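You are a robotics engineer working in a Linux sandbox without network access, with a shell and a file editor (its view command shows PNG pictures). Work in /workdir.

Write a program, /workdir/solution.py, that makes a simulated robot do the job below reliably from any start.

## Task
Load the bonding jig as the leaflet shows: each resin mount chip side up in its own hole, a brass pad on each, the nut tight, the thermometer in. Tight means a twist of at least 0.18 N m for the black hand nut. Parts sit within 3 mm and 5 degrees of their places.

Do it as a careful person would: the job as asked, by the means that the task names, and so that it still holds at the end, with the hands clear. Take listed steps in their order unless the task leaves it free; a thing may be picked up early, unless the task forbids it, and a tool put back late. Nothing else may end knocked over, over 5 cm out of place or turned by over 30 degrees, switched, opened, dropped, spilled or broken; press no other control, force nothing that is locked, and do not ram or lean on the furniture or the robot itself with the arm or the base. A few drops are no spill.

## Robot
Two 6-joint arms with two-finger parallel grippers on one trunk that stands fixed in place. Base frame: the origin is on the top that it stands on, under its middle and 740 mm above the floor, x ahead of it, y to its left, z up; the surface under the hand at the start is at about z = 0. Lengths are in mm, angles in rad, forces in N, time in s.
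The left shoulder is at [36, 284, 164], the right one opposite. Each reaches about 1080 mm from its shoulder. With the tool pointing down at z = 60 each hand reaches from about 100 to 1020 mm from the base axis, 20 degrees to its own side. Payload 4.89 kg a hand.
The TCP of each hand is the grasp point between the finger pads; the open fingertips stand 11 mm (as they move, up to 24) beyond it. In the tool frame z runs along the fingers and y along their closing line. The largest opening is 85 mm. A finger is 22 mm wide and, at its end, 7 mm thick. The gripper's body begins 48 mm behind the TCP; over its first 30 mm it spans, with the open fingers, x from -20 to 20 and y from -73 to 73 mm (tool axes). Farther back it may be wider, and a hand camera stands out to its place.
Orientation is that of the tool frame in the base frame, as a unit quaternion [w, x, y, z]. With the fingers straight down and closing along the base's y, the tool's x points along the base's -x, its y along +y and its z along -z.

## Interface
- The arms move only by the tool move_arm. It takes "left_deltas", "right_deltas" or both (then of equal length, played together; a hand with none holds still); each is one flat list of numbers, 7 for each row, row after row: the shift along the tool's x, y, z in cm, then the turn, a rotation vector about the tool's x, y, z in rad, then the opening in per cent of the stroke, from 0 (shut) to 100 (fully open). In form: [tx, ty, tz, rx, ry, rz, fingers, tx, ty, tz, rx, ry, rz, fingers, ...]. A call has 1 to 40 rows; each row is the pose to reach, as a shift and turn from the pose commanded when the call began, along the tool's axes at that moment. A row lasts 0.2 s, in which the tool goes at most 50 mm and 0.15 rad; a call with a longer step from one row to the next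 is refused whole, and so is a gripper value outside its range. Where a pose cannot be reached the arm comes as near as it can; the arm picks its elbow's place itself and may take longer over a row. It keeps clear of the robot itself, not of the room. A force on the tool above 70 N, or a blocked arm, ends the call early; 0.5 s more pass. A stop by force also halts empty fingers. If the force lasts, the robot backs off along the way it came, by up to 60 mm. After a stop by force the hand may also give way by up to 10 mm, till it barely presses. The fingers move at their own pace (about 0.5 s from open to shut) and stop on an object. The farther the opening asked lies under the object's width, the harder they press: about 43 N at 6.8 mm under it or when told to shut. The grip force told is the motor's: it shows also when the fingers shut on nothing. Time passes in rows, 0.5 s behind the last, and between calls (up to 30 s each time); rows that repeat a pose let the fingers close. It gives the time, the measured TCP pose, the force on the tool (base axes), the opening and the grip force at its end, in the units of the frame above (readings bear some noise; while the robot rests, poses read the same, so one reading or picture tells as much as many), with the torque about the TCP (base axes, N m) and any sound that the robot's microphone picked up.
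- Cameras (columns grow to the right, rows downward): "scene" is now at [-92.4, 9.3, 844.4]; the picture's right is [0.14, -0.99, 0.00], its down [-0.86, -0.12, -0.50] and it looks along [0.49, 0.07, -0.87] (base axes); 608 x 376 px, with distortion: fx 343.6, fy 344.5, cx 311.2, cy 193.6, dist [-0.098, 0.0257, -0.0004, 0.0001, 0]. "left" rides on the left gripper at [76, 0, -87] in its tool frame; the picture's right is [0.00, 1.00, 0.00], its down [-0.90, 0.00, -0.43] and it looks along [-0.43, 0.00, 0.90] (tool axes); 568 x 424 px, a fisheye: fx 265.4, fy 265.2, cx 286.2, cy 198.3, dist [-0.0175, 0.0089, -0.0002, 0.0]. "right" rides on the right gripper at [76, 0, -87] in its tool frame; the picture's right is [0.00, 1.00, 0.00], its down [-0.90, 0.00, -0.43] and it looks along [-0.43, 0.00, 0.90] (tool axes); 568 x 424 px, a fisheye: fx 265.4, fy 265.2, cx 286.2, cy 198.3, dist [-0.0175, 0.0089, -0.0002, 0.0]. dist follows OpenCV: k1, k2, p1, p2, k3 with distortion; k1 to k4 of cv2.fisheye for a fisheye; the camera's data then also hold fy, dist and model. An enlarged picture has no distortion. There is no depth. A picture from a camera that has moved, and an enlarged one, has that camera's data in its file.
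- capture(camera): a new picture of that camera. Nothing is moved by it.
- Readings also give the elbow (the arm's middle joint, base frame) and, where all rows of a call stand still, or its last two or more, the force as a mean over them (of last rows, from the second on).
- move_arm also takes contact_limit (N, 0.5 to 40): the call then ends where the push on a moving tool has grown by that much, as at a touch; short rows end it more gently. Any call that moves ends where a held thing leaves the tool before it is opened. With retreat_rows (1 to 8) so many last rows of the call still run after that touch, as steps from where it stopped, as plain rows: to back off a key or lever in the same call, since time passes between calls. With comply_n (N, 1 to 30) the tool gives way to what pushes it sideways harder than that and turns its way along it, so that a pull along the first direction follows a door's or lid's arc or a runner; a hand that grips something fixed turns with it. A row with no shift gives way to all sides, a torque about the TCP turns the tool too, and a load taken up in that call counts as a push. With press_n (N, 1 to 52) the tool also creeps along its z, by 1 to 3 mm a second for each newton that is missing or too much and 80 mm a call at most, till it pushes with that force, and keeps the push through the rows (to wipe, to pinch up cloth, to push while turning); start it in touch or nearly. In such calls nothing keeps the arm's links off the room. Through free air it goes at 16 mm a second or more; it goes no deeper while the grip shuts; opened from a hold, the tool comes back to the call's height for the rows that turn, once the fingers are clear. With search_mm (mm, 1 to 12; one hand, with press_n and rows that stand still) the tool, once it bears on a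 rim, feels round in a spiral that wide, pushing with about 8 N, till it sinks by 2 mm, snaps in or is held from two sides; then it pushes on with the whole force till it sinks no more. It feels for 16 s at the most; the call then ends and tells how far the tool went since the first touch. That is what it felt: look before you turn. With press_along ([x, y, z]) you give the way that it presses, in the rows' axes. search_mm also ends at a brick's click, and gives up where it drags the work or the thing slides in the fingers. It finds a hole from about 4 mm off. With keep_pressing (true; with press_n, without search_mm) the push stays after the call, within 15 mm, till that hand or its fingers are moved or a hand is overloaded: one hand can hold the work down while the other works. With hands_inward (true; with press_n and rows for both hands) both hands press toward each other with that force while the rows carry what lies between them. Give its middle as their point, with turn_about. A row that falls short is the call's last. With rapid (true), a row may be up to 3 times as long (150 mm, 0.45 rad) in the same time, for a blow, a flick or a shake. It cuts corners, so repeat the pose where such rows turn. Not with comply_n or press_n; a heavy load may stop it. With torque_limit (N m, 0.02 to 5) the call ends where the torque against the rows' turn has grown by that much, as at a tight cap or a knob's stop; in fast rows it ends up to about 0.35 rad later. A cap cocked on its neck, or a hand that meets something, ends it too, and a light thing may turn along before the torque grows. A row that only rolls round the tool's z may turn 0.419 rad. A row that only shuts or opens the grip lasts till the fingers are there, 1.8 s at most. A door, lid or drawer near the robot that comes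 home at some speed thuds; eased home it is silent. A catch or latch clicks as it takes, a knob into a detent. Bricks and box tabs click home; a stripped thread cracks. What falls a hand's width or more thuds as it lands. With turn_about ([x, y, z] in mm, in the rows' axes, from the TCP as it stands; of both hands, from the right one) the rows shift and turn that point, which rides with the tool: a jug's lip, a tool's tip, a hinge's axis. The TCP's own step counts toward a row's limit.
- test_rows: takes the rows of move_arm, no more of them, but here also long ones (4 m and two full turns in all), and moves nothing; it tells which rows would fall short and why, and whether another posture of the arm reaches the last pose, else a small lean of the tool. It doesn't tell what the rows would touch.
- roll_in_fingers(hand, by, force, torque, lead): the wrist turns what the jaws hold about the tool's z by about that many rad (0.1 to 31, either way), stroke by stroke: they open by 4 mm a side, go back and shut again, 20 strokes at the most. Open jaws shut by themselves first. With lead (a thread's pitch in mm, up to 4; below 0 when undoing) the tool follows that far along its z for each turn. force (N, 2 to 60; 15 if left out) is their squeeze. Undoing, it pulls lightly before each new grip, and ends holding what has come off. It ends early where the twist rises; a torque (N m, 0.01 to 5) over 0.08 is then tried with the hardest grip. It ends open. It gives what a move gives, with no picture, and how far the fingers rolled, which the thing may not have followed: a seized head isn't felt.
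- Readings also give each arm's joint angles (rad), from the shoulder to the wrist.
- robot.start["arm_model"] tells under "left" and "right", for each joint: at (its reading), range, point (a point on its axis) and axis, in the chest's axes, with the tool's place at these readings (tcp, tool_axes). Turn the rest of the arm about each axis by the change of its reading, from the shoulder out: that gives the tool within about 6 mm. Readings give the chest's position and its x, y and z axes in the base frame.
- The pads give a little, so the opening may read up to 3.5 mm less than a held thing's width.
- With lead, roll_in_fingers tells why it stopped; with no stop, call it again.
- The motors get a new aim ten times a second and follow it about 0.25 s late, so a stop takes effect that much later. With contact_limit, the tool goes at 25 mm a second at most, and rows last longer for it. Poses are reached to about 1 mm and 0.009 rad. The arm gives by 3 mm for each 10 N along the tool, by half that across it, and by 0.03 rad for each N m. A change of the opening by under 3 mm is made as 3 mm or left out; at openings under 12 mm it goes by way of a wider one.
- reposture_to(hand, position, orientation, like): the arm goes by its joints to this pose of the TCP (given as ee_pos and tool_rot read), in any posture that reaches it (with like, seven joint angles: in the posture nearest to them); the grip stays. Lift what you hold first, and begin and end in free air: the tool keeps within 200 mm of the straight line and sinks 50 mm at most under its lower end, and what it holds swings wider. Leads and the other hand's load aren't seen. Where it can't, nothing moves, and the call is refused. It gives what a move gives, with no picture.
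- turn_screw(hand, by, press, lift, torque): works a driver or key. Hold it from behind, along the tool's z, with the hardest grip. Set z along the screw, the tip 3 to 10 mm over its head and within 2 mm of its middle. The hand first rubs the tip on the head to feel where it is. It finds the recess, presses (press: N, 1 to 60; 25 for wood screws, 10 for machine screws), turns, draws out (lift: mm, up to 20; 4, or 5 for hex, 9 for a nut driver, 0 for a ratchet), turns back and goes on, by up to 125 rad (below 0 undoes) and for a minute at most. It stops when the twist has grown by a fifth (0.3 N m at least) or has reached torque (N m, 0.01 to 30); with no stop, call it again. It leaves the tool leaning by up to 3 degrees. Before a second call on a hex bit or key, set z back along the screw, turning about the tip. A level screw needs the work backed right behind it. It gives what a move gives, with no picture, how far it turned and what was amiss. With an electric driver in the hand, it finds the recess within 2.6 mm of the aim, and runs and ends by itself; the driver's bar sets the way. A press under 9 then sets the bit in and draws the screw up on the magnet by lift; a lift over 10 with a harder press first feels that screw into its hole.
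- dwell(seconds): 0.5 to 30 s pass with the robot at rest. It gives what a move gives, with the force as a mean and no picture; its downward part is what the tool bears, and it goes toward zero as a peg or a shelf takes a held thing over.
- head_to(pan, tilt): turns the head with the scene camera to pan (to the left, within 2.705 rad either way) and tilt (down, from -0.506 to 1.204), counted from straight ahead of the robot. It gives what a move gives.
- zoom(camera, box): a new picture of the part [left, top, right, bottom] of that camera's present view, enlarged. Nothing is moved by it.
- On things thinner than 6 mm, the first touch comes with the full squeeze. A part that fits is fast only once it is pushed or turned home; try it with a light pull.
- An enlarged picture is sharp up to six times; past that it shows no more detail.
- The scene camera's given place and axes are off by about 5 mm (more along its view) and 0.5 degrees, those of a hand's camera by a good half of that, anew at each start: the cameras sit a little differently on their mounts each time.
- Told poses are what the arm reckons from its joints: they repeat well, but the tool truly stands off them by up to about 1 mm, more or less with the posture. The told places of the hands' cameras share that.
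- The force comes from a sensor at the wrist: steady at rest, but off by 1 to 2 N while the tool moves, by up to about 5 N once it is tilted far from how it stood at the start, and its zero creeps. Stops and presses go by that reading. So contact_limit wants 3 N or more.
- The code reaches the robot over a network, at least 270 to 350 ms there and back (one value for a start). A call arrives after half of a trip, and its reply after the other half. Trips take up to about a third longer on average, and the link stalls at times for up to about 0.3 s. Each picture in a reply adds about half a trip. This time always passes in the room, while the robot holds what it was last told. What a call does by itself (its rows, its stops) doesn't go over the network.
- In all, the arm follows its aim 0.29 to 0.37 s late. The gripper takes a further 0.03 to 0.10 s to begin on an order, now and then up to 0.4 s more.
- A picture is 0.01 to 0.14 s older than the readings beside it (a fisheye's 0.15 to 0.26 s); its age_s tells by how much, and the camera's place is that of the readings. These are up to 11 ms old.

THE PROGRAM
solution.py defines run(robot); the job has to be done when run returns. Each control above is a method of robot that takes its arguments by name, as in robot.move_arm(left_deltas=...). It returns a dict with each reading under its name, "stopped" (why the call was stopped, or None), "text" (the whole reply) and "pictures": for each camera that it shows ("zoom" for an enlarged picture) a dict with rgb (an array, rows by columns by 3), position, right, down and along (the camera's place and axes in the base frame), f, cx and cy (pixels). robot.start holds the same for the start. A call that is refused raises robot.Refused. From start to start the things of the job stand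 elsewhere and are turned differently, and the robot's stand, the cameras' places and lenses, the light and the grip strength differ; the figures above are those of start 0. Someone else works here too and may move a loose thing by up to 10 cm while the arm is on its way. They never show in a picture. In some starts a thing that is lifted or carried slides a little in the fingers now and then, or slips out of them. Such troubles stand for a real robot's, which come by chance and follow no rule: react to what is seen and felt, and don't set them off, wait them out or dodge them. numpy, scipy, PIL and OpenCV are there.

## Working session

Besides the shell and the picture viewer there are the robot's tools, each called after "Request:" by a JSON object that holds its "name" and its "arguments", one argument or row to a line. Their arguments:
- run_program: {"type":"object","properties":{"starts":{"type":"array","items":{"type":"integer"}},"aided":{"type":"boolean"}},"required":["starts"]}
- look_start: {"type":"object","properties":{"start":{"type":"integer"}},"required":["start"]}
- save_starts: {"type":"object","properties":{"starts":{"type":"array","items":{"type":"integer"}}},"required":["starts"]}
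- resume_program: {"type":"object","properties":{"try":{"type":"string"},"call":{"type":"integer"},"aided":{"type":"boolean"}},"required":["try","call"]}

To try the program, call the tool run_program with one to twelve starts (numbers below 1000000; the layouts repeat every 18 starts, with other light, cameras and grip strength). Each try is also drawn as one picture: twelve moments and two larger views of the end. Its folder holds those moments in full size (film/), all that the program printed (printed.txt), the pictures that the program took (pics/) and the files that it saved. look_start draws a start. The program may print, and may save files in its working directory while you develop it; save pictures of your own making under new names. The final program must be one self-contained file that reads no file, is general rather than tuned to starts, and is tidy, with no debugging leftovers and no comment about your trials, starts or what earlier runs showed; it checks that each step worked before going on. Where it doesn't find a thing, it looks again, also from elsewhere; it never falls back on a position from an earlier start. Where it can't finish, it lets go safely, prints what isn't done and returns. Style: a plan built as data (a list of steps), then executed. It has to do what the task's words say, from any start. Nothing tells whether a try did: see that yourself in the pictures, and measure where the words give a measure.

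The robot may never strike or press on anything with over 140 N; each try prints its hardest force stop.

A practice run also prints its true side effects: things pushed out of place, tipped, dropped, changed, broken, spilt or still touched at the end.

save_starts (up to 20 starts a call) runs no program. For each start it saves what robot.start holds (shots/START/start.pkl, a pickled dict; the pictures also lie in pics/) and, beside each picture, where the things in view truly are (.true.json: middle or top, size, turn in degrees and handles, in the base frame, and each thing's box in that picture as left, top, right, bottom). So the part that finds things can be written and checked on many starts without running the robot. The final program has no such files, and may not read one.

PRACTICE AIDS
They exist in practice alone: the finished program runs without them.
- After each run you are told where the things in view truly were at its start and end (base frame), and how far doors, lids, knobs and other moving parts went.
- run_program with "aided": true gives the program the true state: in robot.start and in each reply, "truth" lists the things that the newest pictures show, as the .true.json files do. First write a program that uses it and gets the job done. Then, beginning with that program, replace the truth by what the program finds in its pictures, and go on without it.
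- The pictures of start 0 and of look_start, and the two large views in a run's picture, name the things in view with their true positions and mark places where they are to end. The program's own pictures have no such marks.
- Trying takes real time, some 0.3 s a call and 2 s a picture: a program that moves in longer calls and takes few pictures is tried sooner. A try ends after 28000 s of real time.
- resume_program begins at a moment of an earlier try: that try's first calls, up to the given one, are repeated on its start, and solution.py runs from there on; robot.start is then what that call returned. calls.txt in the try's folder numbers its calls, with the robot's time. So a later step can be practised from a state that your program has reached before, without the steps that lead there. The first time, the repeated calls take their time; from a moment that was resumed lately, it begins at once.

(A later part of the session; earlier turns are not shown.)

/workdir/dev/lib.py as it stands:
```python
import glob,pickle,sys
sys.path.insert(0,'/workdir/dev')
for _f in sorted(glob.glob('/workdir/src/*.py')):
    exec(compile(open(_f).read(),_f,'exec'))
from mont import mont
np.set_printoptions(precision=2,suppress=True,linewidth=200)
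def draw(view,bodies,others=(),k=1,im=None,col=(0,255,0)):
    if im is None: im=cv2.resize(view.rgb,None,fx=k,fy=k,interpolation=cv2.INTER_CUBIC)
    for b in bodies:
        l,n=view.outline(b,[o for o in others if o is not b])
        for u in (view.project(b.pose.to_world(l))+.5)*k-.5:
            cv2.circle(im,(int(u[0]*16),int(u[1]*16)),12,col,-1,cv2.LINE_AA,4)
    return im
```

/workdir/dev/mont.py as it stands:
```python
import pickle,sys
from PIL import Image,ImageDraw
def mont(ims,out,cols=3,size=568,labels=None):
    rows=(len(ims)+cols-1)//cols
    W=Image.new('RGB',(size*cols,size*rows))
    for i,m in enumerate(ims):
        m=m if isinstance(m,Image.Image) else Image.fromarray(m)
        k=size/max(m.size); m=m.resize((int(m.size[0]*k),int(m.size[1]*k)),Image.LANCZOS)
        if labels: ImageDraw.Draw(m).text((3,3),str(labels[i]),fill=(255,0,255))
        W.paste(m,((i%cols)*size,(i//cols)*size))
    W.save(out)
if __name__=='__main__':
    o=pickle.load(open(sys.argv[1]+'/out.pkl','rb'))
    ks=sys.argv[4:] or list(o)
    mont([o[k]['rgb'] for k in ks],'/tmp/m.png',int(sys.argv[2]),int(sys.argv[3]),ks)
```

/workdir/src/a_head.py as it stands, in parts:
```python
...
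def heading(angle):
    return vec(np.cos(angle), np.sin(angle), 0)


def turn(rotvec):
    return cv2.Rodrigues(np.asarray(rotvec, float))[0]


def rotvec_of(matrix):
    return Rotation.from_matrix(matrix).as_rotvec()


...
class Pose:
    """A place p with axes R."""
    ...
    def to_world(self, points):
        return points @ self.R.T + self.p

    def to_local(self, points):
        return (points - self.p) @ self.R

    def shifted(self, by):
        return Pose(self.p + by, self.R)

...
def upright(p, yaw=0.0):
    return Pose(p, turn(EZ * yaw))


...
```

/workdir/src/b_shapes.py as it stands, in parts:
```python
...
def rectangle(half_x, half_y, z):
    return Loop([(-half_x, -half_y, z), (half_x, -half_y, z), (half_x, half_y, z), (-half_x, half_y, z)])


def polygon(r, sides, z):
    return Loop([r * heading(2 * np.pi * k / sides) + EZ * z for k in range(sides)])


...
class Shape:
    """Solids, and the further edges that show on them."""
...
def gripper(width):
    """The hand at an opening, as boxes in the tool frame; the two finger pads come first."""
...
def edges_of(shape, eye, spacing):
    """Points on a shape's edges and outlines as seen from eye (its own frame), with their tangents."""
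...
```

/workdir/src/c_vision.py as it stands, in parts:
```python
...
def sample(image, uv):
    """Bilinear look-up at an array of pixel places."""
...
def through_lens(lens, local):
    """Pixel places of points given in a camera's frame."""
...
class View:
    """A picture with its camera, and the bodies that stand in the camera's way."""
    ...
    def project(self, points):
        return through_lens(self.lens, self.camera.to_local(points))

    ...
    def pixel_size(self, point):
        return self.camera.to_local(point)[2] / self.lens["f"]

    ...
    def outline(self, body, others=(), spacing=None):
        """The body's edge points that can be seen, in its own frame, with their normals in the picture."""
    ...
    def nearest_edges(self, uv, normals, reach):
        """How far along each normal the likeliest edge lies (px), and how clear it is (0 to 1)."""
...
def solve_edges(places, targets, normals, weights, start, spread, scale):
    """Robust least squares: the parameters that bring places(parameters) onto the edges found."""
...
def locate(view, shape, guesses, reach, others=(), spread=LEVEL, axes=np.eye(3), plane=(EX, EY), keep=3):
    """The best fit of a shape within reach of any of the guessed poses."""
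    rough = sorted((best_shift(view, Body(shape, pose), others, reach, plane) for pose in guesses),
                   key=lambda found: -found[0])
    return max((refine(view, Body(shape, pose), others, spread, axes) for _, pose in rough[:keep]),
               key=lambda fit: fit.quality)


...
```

View /tmp/m.png

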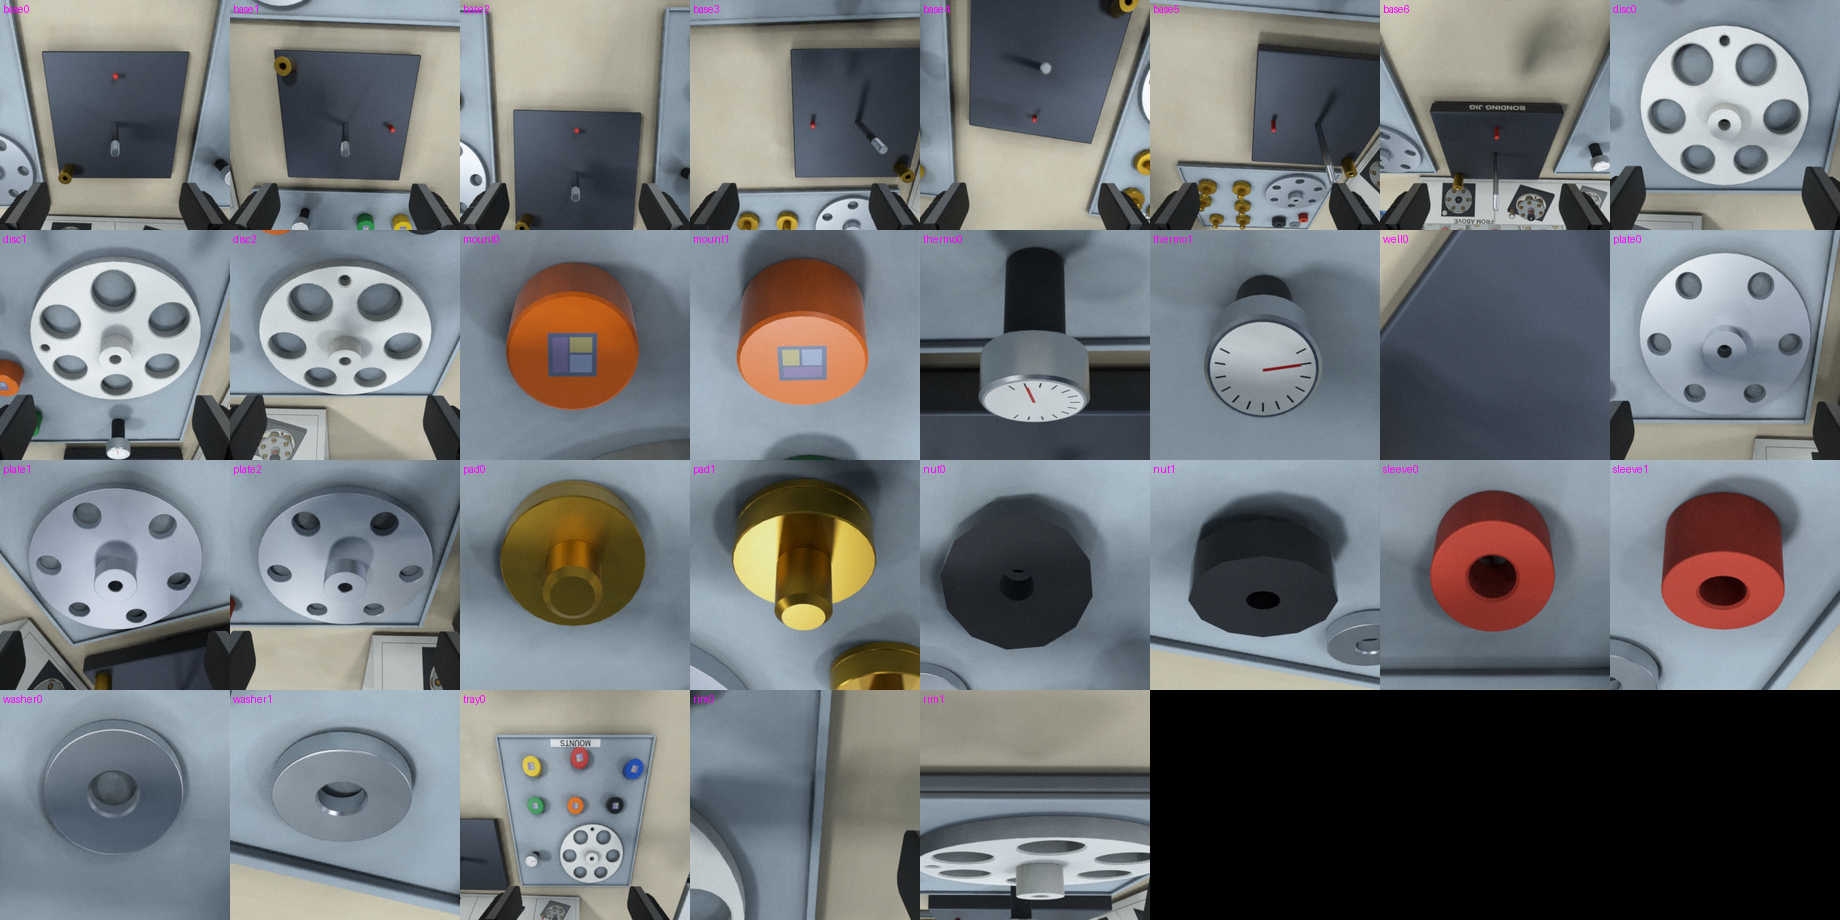

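```bash
cd /workdir
cat > dev/dims.py <<'EOF'
exec(open('/workdir/dev/lib.py').read())
o=pickle.load(open('runs/009_start0/out.pkl','rb'))
def V(k,err=Pose()):
    c=o[k];return View(c,err,[Body(gripper(85),Pose(c['tcp'],c['R']))])
def bundle(make,dims,sig,groups,err,freecam=False,reaches=(12,9,6,4,3,2,2),zfix=1e-3):
    # groups: [(pose,[keys])]
    names=list(dims);nd=len(names);keys=[(gi,k) for gi,(p,ks) in enumerate(groups) for k in ks]
    views={k:V(k,err) for _,k in keys}
    spread=np.r_[[sig.get(n,1.0) for n in names],[3,3,3,.006,.006,.006] if freecam else [1e-3]*3+[1e-6]*3,[3,3,zfix,.1]*len(groups),[.4]*3*len(keys)]
    x=np.zeros(len(spread))
    def un(x):
        d={n:dims[n]+x[i] for i,n in enumerate(names)};e=err@Pose(x[nd:nd+3],turn(x[nd+3:nd+6]))
        ps=[upright(p.p+x[nd+6+4*i:nd+9+4*i],p.yaw+x[nd+9+4*i]) for i,(p,_) in enumerate(groups)]
        off=x[nd+6+4*len(groups):].reshape(-1,3)
        return d,e,ps,off
    for reach in reaches:
        d,e,ps,off=un(x);sh=make(**d);M=[]
        for j,(gi,k) in enumerate(keys):
            v=views[k];v.camera=(v.told@e).shifted(off[j]);sp=5*v.pixel_size(ps[gi].p)
            eye=ps[gi].to_local(v.camera.p);allp,_=edges_of(sh,eye,sp)
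            l,n=v.outline(Body(sh,ps[gi]),(),sp)
            idx=np.array([np.argmin(np.abs(allp-q).sum(1)) for q in l])
            uv=v.project(ps[gi].to_world(l));of,cl=v.nearest_edges(uv,n,reach)
            M.append((eye,sp,idx,uv+of[:,None]*n,n,cl))
        def places(x):
            d,e,ps,off=un(x);sh=make(**d)
            return np.vstack([through_lens(views[k].lens,(views[k].told@e).shifted(off[j]).to_local(ps[gi].to_world(edges_of(sh,M[j][0],M[j][1])[0][M[j][2]]))) for j,(gi,k) in enumerate(keys)])
        x=solve_edges(places,*(np.concatenate([m[i] for m in M]) for i in (3,4,5)),x,spread,.6*reach)
    d,e,ps,off=un(x);sh=make(**d)
    print({n:round(float(v),2) for n,v in d.items()},[(p.p,round(p.yaw,3)) for p in ps],'off',np.abs(off).max().round(2))
    if freecam:print('cam',e.p,rotvec_of(e.R)*1000,off)
    ims=[]
    for j,(gi,k) in enumerate(keys):
        v=views[k];v.camera=(v.told@e).shifted(off[j]);ims.append(draw(v,[Body(sh,ps[gi])]))
    return e,ims
def base(top,post,pinx,pinh,wx,wy,wt,wr,wh,half):
    return Shape(drums=[Drum(4,top,post,1.2),Drum(3,top,pinh,1.5,pinx,0),Drum(wr,top,wt,.4,wx,wy)],rings=[Ring(wh,wt,wx,wy)],boxes=[Box((-half,-half,0),(half,half,top))],loops=[rectangle(half,half,top),rectangle(half,half,0)])
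err,i0=bundle(base,dict(top=20,post=116,pinx=-59,pinh=40,wx=68,wy=-68,wt=50,wr=9,wh=3.5,half=85),dict(post=.05,half=.1),[(upright([390,70,0]),['base0','base1']),(upright([459,71,0],-.017),['base3','base4','base5','base6'])],Pose([0,.5,-1.5],turn([.001,0,-.005])),True)
ims=[i0[0],i0[-1]]
def disc(R,t,hr,hc,r,px,pr,br):
    return Shape(drums=[Drum(R,0,t),Drum(hr,t,26)],rings=[Ring(r,t,*(hc*heading(a))[:2]) for a in HOLES]+[Ring(pr,t,px,0),Ring(br,26)])
ims+=bundle(disc,dict(R=69,t=10,hr=13,hc=48,r=16.2,px=-59,pr=4.5,br=4.6),{},[(upright([455,355,8]),['disc0','disc1','disc2'])],err)[1][1:2]
ims+=bundle(lambda r,h,c:Shape(drums=[Drum(r,0,h,c)]),dict(r=15,h=20,c=.8),dict(c=.08),[(upright([350,320,8]),['mount0','mount1'])],err)[1][1:]
ims+=bundle(lambda r,lo,h,c,d:Shape(drums=[Drum(r,lo,h,c)],rings=[Ring(d,h)]),dict(r=13.2,lo=28,h=39,c=.8,d=11.8),dict(c=.08),[(upright([455,230,10]),['thermo0','thermo1'])],err)[1][:1]
def plate(R,t,hr,hc,r,br):
    return Shape(drums=[Drum(R,0,t),Drum(hr,t,22)],rings=[Ring(r,t,*(hc*heading(a))[:2]) for a in HOLES]+[Ring(br,22)])
ims+=bundle(plate,dict(R=62,t=8,hr=14,hc=48,r=8.5,br=4.6),{},[(upright([465,-118,8]),['plate0','plate1','plate2'])],err)[1][1:2]
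ims+=bundle(lambda r,t,s,h,c:Shape(drums=[Drum(r,0,t,.4),Drum(s,t,h,c)]),dict(r=18.4,t=13,s=7,h=29,c=2),{},[(upright([354,-180,8]),['pad0','pad1'])],err)[1][1:]
def placed(k,sh,p,n=1,per=0):
    return locate(V(k,err),sh,[upright(p,per*i/n) for i in range(n)],10).pose
ims+=bundle(lambda r,lo,h,b:Shape(drums=[Drum(13,0,lo),Drum(r*.966,lo,h)],rings=[Ring(b,h)],loops=[polygon(r,12,h),polygon(r,12,lo)],smooth=False),dict(r=19,lo=4,h=16,b=4),{},[(placed('nut0',NUT,[445,-250,8],6,.52),['nut0','nut1'])],err)[1][1:]
ims+=bundle(lambda r,h,b:Shape(drums=[Drum(r,0,h)],rings=[Ring(b,h)]),dict(r=12,h=16,b=5),{},[(upright([505,-225,8]),['sleeve0','sleeve1'])],err)[1][:]
ims+=bundle(lambda r,h,b:Shape(drums=[Drum(r,0,h)],rings=[Ring(b,h)]),dict(r=14,h=5,b=5),{},[(placed('washer0',WASHER,[495,-283,8]),['washer0','washer1'])],err)[1][1:]
pickle.dump((err.p,err.R),open('/tmp/err.pkl','wb'))
import cv2
def plane(v,O,e1,e2,half,n=480,grid=2):
    t=np.linspace(-half,half,n);P=np.array(O)+t[None,:,None]*np.array(e1)+t[:,None,None]*np.array(e2)
    im=sample(v.rgb,v.project(P)).copy()
    for g in np.arange(-(half//grid)*grid,half+1e-6,grid):
        k=int(round((g+half)/(2*half)*(n-1)));ov=im.copy()
        cv2.line(ov,(k,0),(k,n),(0,255,0),1);cv2.line(ov,(0,k),(n,k),(0,255,0),1);im=cv2.addWeighted(ov,.25,im,.75,0)
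        cv2.putText(im,str(int(g)),(k,10),0,.3,(255,0,255));cv2.putText(im,str(int(O[2]+g*e2[2]) if e2[2] else int(g)),(0,k),0,.35,(255,0,255))
    return im
ims.append(plane(V('thermo0',err),[455,230,28],EX,-EZ,26))
mont(ims,'/tmp/m.png',4,480)
mont([plane(V('rim1',err),[440,445,8],EX,-EZ,16),plane(V('rim0',err),[400,440,11],EY,EX,16),plane(V('tray0',err),[390,320,11],EY,EX,170,grid=10)],'/tmp/m1.png',3,560)
EOF
python3 dev/dims.py
```

```text
{'top': 20.19, 'post': 116.0, 'pinx': -59.16, 'pinh': 41.23, 'wx': 68.24, 'wy': -68.29, 'wt': 48.7, 'wr': 8.76, 'wh': 3.0, 'half': 84.99} [(array([389.93,  70.01,   0.  ]), -0.001), (array([459.97,  71.42,   0.  ]), -0.02)] off 0.36
cam [ 1.26  2.33 -4.37] [-2.18 -1.42 -2.74] [[ 0.06 -0.23 -0.01]
 [-0.06  0.23 -0.09]
 [ 0.16 -0.24 -0.19]
 [-0.01  0.08  0.04]
 [ 0.19  0.24  0.07]
 [-0.36 -0.09 -0.02]]
{'R': 69.27, 't': 9.33, 'hr': 12.88, 'hc': 48.25, 'r': 15.51, 'px': -59.34, 'pr': 3.69, 'br': 4.64} [(array([455.38, 355.21,   8.  ]), -0.002)] off 0.31
{'r': 15.15, 'h': 19.45, 'c': 0.81} [(array([350.54, 319.72,   8.  ]), 0.0)] off 0.55
{'r': 13.54, 'lo': 27.45, 'h': 39.78, 'c': 0.83, 'd': 12.1} [(array([455.06, 230.09,  10.  ]), -0.0)] off 0.25
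{'R': 62.22, 't': 7.87, 'hr': 15.01, 'hc': 48.36, 'r': 8.81, 'br': 4.95} [(array([ 465.33, -117.64,    8.  ]), -0.001)] off 0.2
{'r': 18.38, 't': 12.7, 's': 7.06, 'h': 29.48, 'c': 1.81} [(array([ 354.01, -179.13,    8.  ]), 0.0)] off 0.61
{'r': 19.16, 'lo': 4.88, 'h': 16.0, 'b': 4.31} [(array([ 447.24, -254.11,    8.  ]), 0.369)] off 0.39
{'r': 12.05, 'h': 15.8, 'b': 4.69} [(array([ 505.39, -224.99,    8.  ]), 0.0)] off 0.5
{'r': 13.93, 'h': 5.42, 'b': 5.29} [(array([ 495.22, -282.81,    8.  ]), 0.031)] off 0.29
```

View /tmp/m.png

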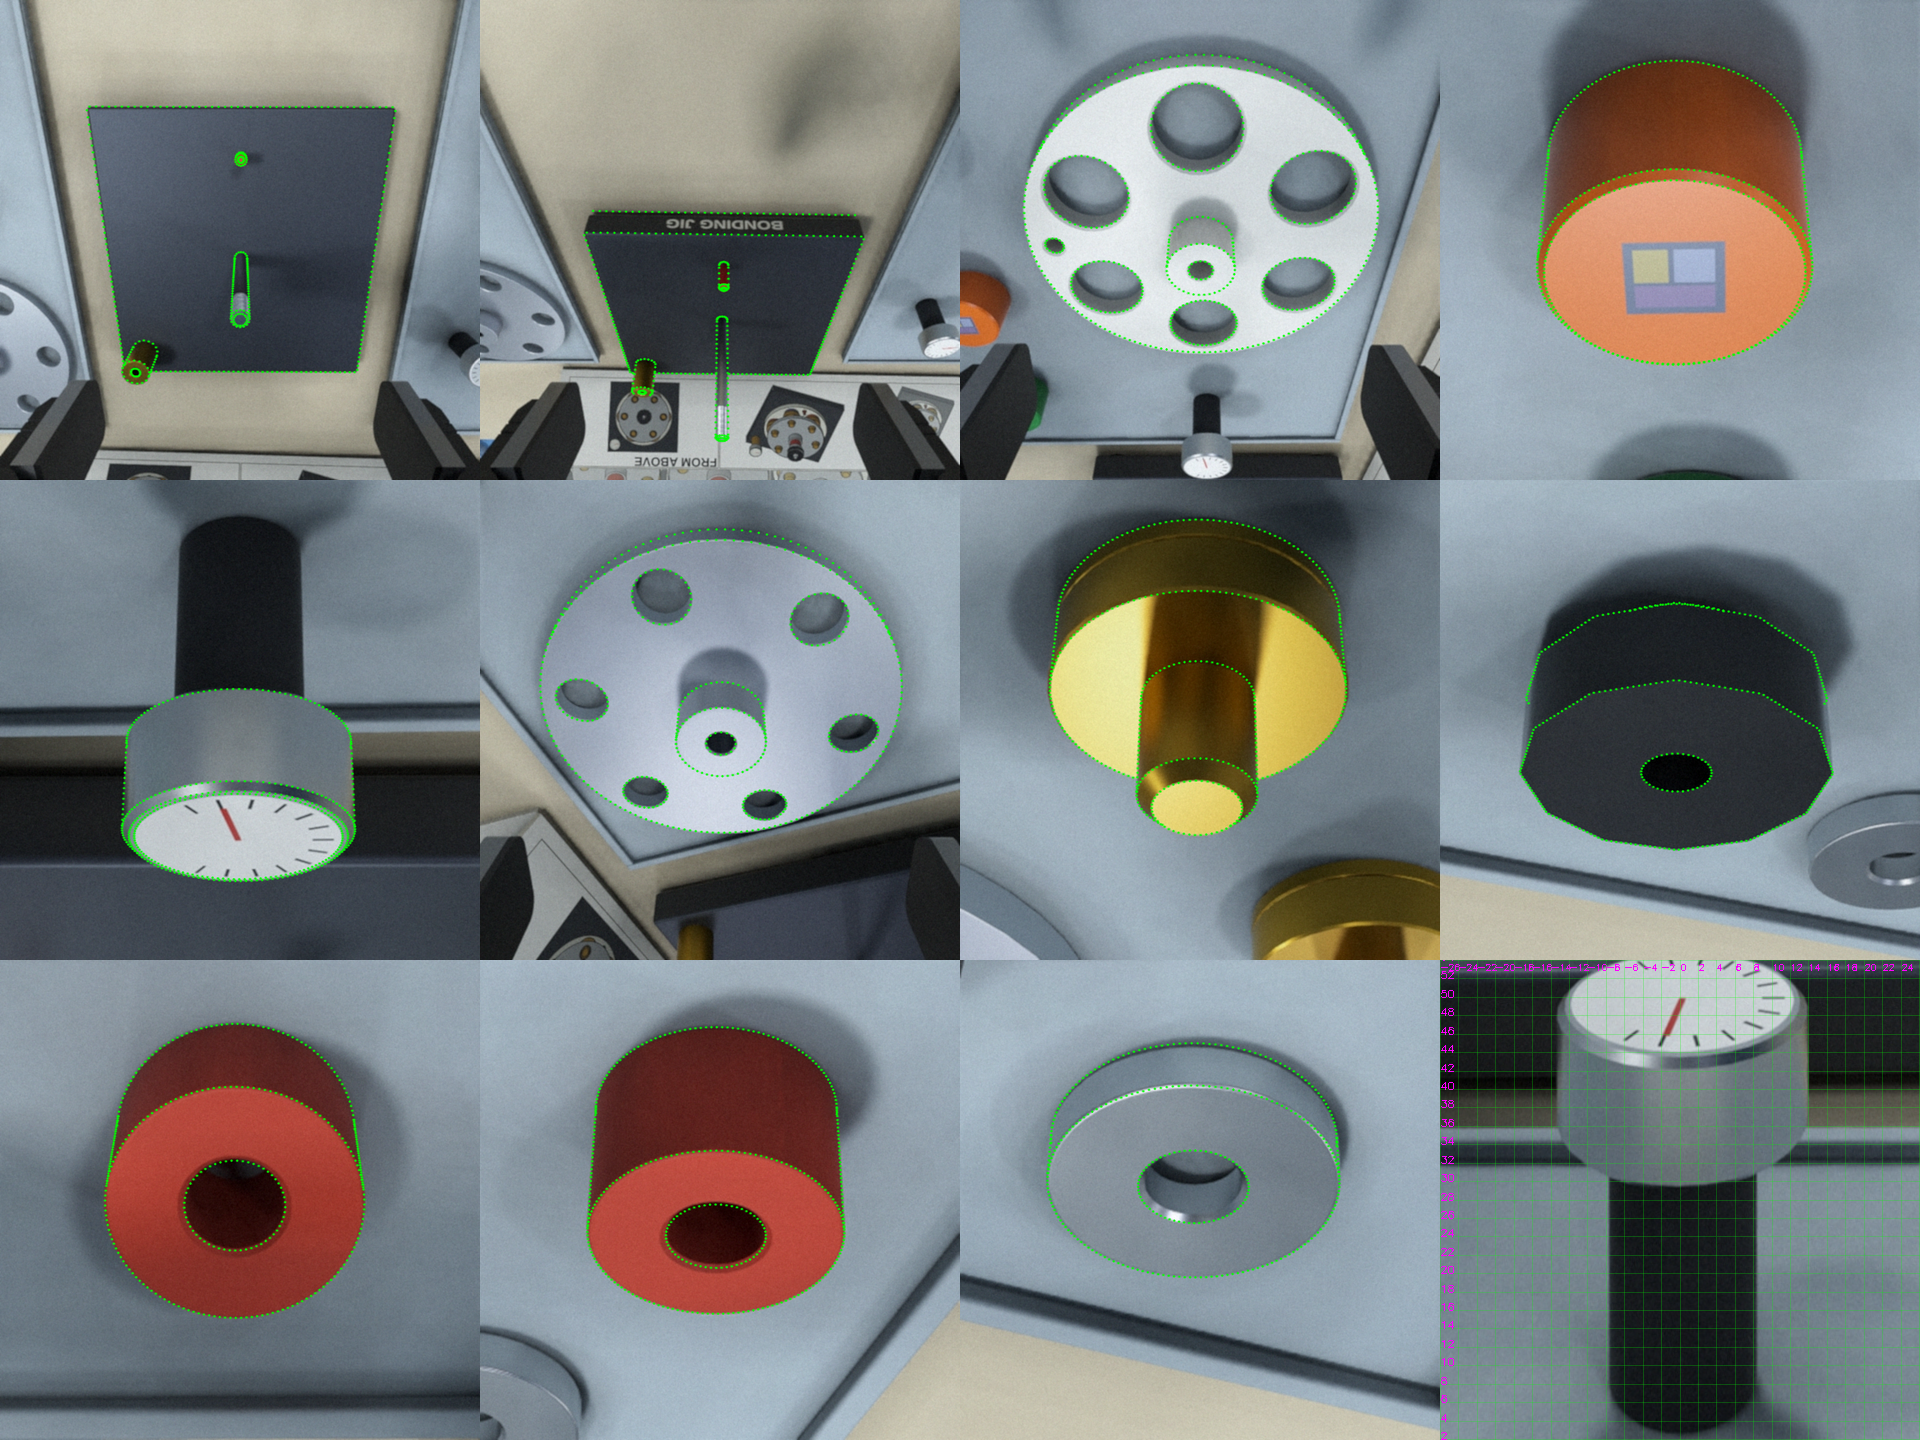

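View /tmp/m1.png

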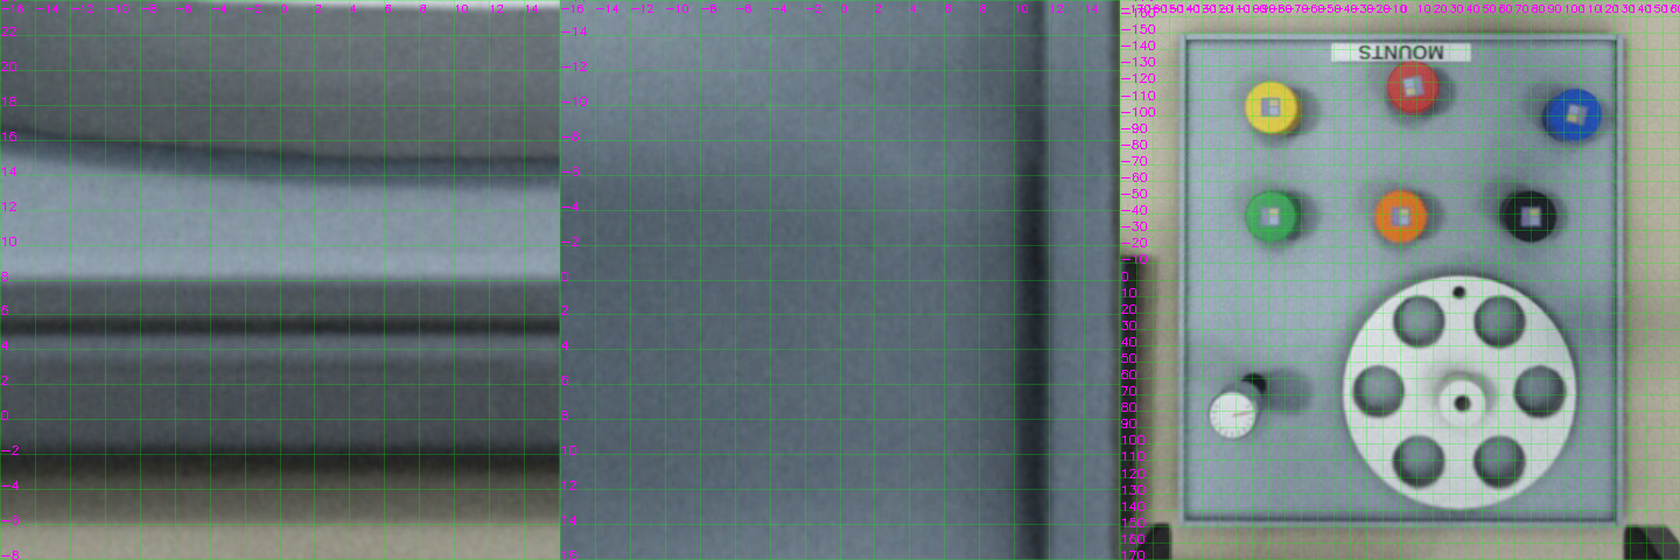

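```bash
cd /workdir; ls; ls src dev runs; cat src/a_head.py
```

```text
dev
pics
runs
shots
solution.py
src
start0
dev:
dims.py
lib.py
meas.py
mont.py
p1.py
p2.py
p3.py
p4.py
p5.py
probe_lib.py

runs:
002_start0
003_start0
003_start3
004_start0
005_start0
006_start1
006_start11
006_start12
006_start13
006_start14
006_start16
006_start3
006_start4
006_start5
006_start7
006_start8
006_start9
007_start0
008_start0
009_start0

src:
a_head.py
b_shapes.py
c_vision.py
"""Load the bonding jig as its leaflet shows.

The job is the list PLAN, one step for each part.  A step finds its part with the hand cameras,
picks it up, measures how it sits in the fingers, sets it in under force control and checks the
result in a picture.  Lengths are in mm and angles in rad, in the robot's base frame.
"""
from collections import namedtuple
from dataclasses import dataclass, field, replace

import cv2
import numpy as np
from scipy.spatial.transform import Rotation

EX, EY, EZ = np.eye(3)
HANDS = ("left", "right")


class Trouble(Exception):
    """Something did not work out; the step may be tried again."""


# ---------------------------------------------------------------------------------------------
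# Poses

def vec(*values):
    return np.array(values, float)


def unit(v):
    return v / np.maximum(np.linalg.norm(v, axis=-1, keepdims=True), 1e-12)


def wrap(angle, period=2 * np.pi):
    return (angle + period / 2) % period - period / 2


def heading(angle):
    return vec(np.cos(angle), np.sin(angle), 0)


def turn(rotvec):
    return cv2.Rodrigues(np.asarray(rotvec, float))[0]


def rotvec_of(matrix):
    return Rotation.from_matrix(matrix).as_rotvec()


def swing(a, b):
    """The shortest rotation that takes the direction a to b."""
    axis = np.cross(a, b)
    size = np.linalg.norm(axis)
    return turn((axis / size if size > 1e-9 else EX) * np.arctan2(size, np.dot(a, b)))


class Pose:
    """A place p with axes R."""

    def __init__(self, p=(0, 0, 0), R=None):
        self.p = np.array(p, float)
        self.R = np.eye(3) if R is None else R

    def __matmul__(self, other):
        return Pose(self.p + self.R @ other.p, self.R @ other.R)

    def inverse(self):
        return Pose(-self.R.T @ self.p, self.R.T)

    def to_world(self, points):
        return points @ self.R.T + self.p

    def to_local(self, points):
        return (points - self.p) @ self.R

    def shifted(self, by):
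        return Pose(self.p + by, self.R)

    def turned(self, matrix, about):
        return Pose(about + matrix @ (self.p - about), matrix @ self.R)

    @property
    def axis(self):
        return self.R[:, 2]

    @property
    def tilt(self):
        return float(np.arccos(np.clip(self.R[2, 2], -1, 1)))

    @property
    def yaw(self):
        level = swing(self.axis, EZ) @ self.R
        return float(np.arctan2(level[1, 0], level[0, 0]))


def upright(p, yaw=0.0):
    return Pose(p, turn(EZ * yaw))


def hand_axes(yaw, lean=0.0):
    """Fingers down and the camera toward -heading(yaw); lean > 0 tips the wrist that way too."""
    return turn(EZ * yaw) @ turn(-EY * lean) @ np.diag([-1.0, 1.0, -1.0])
```

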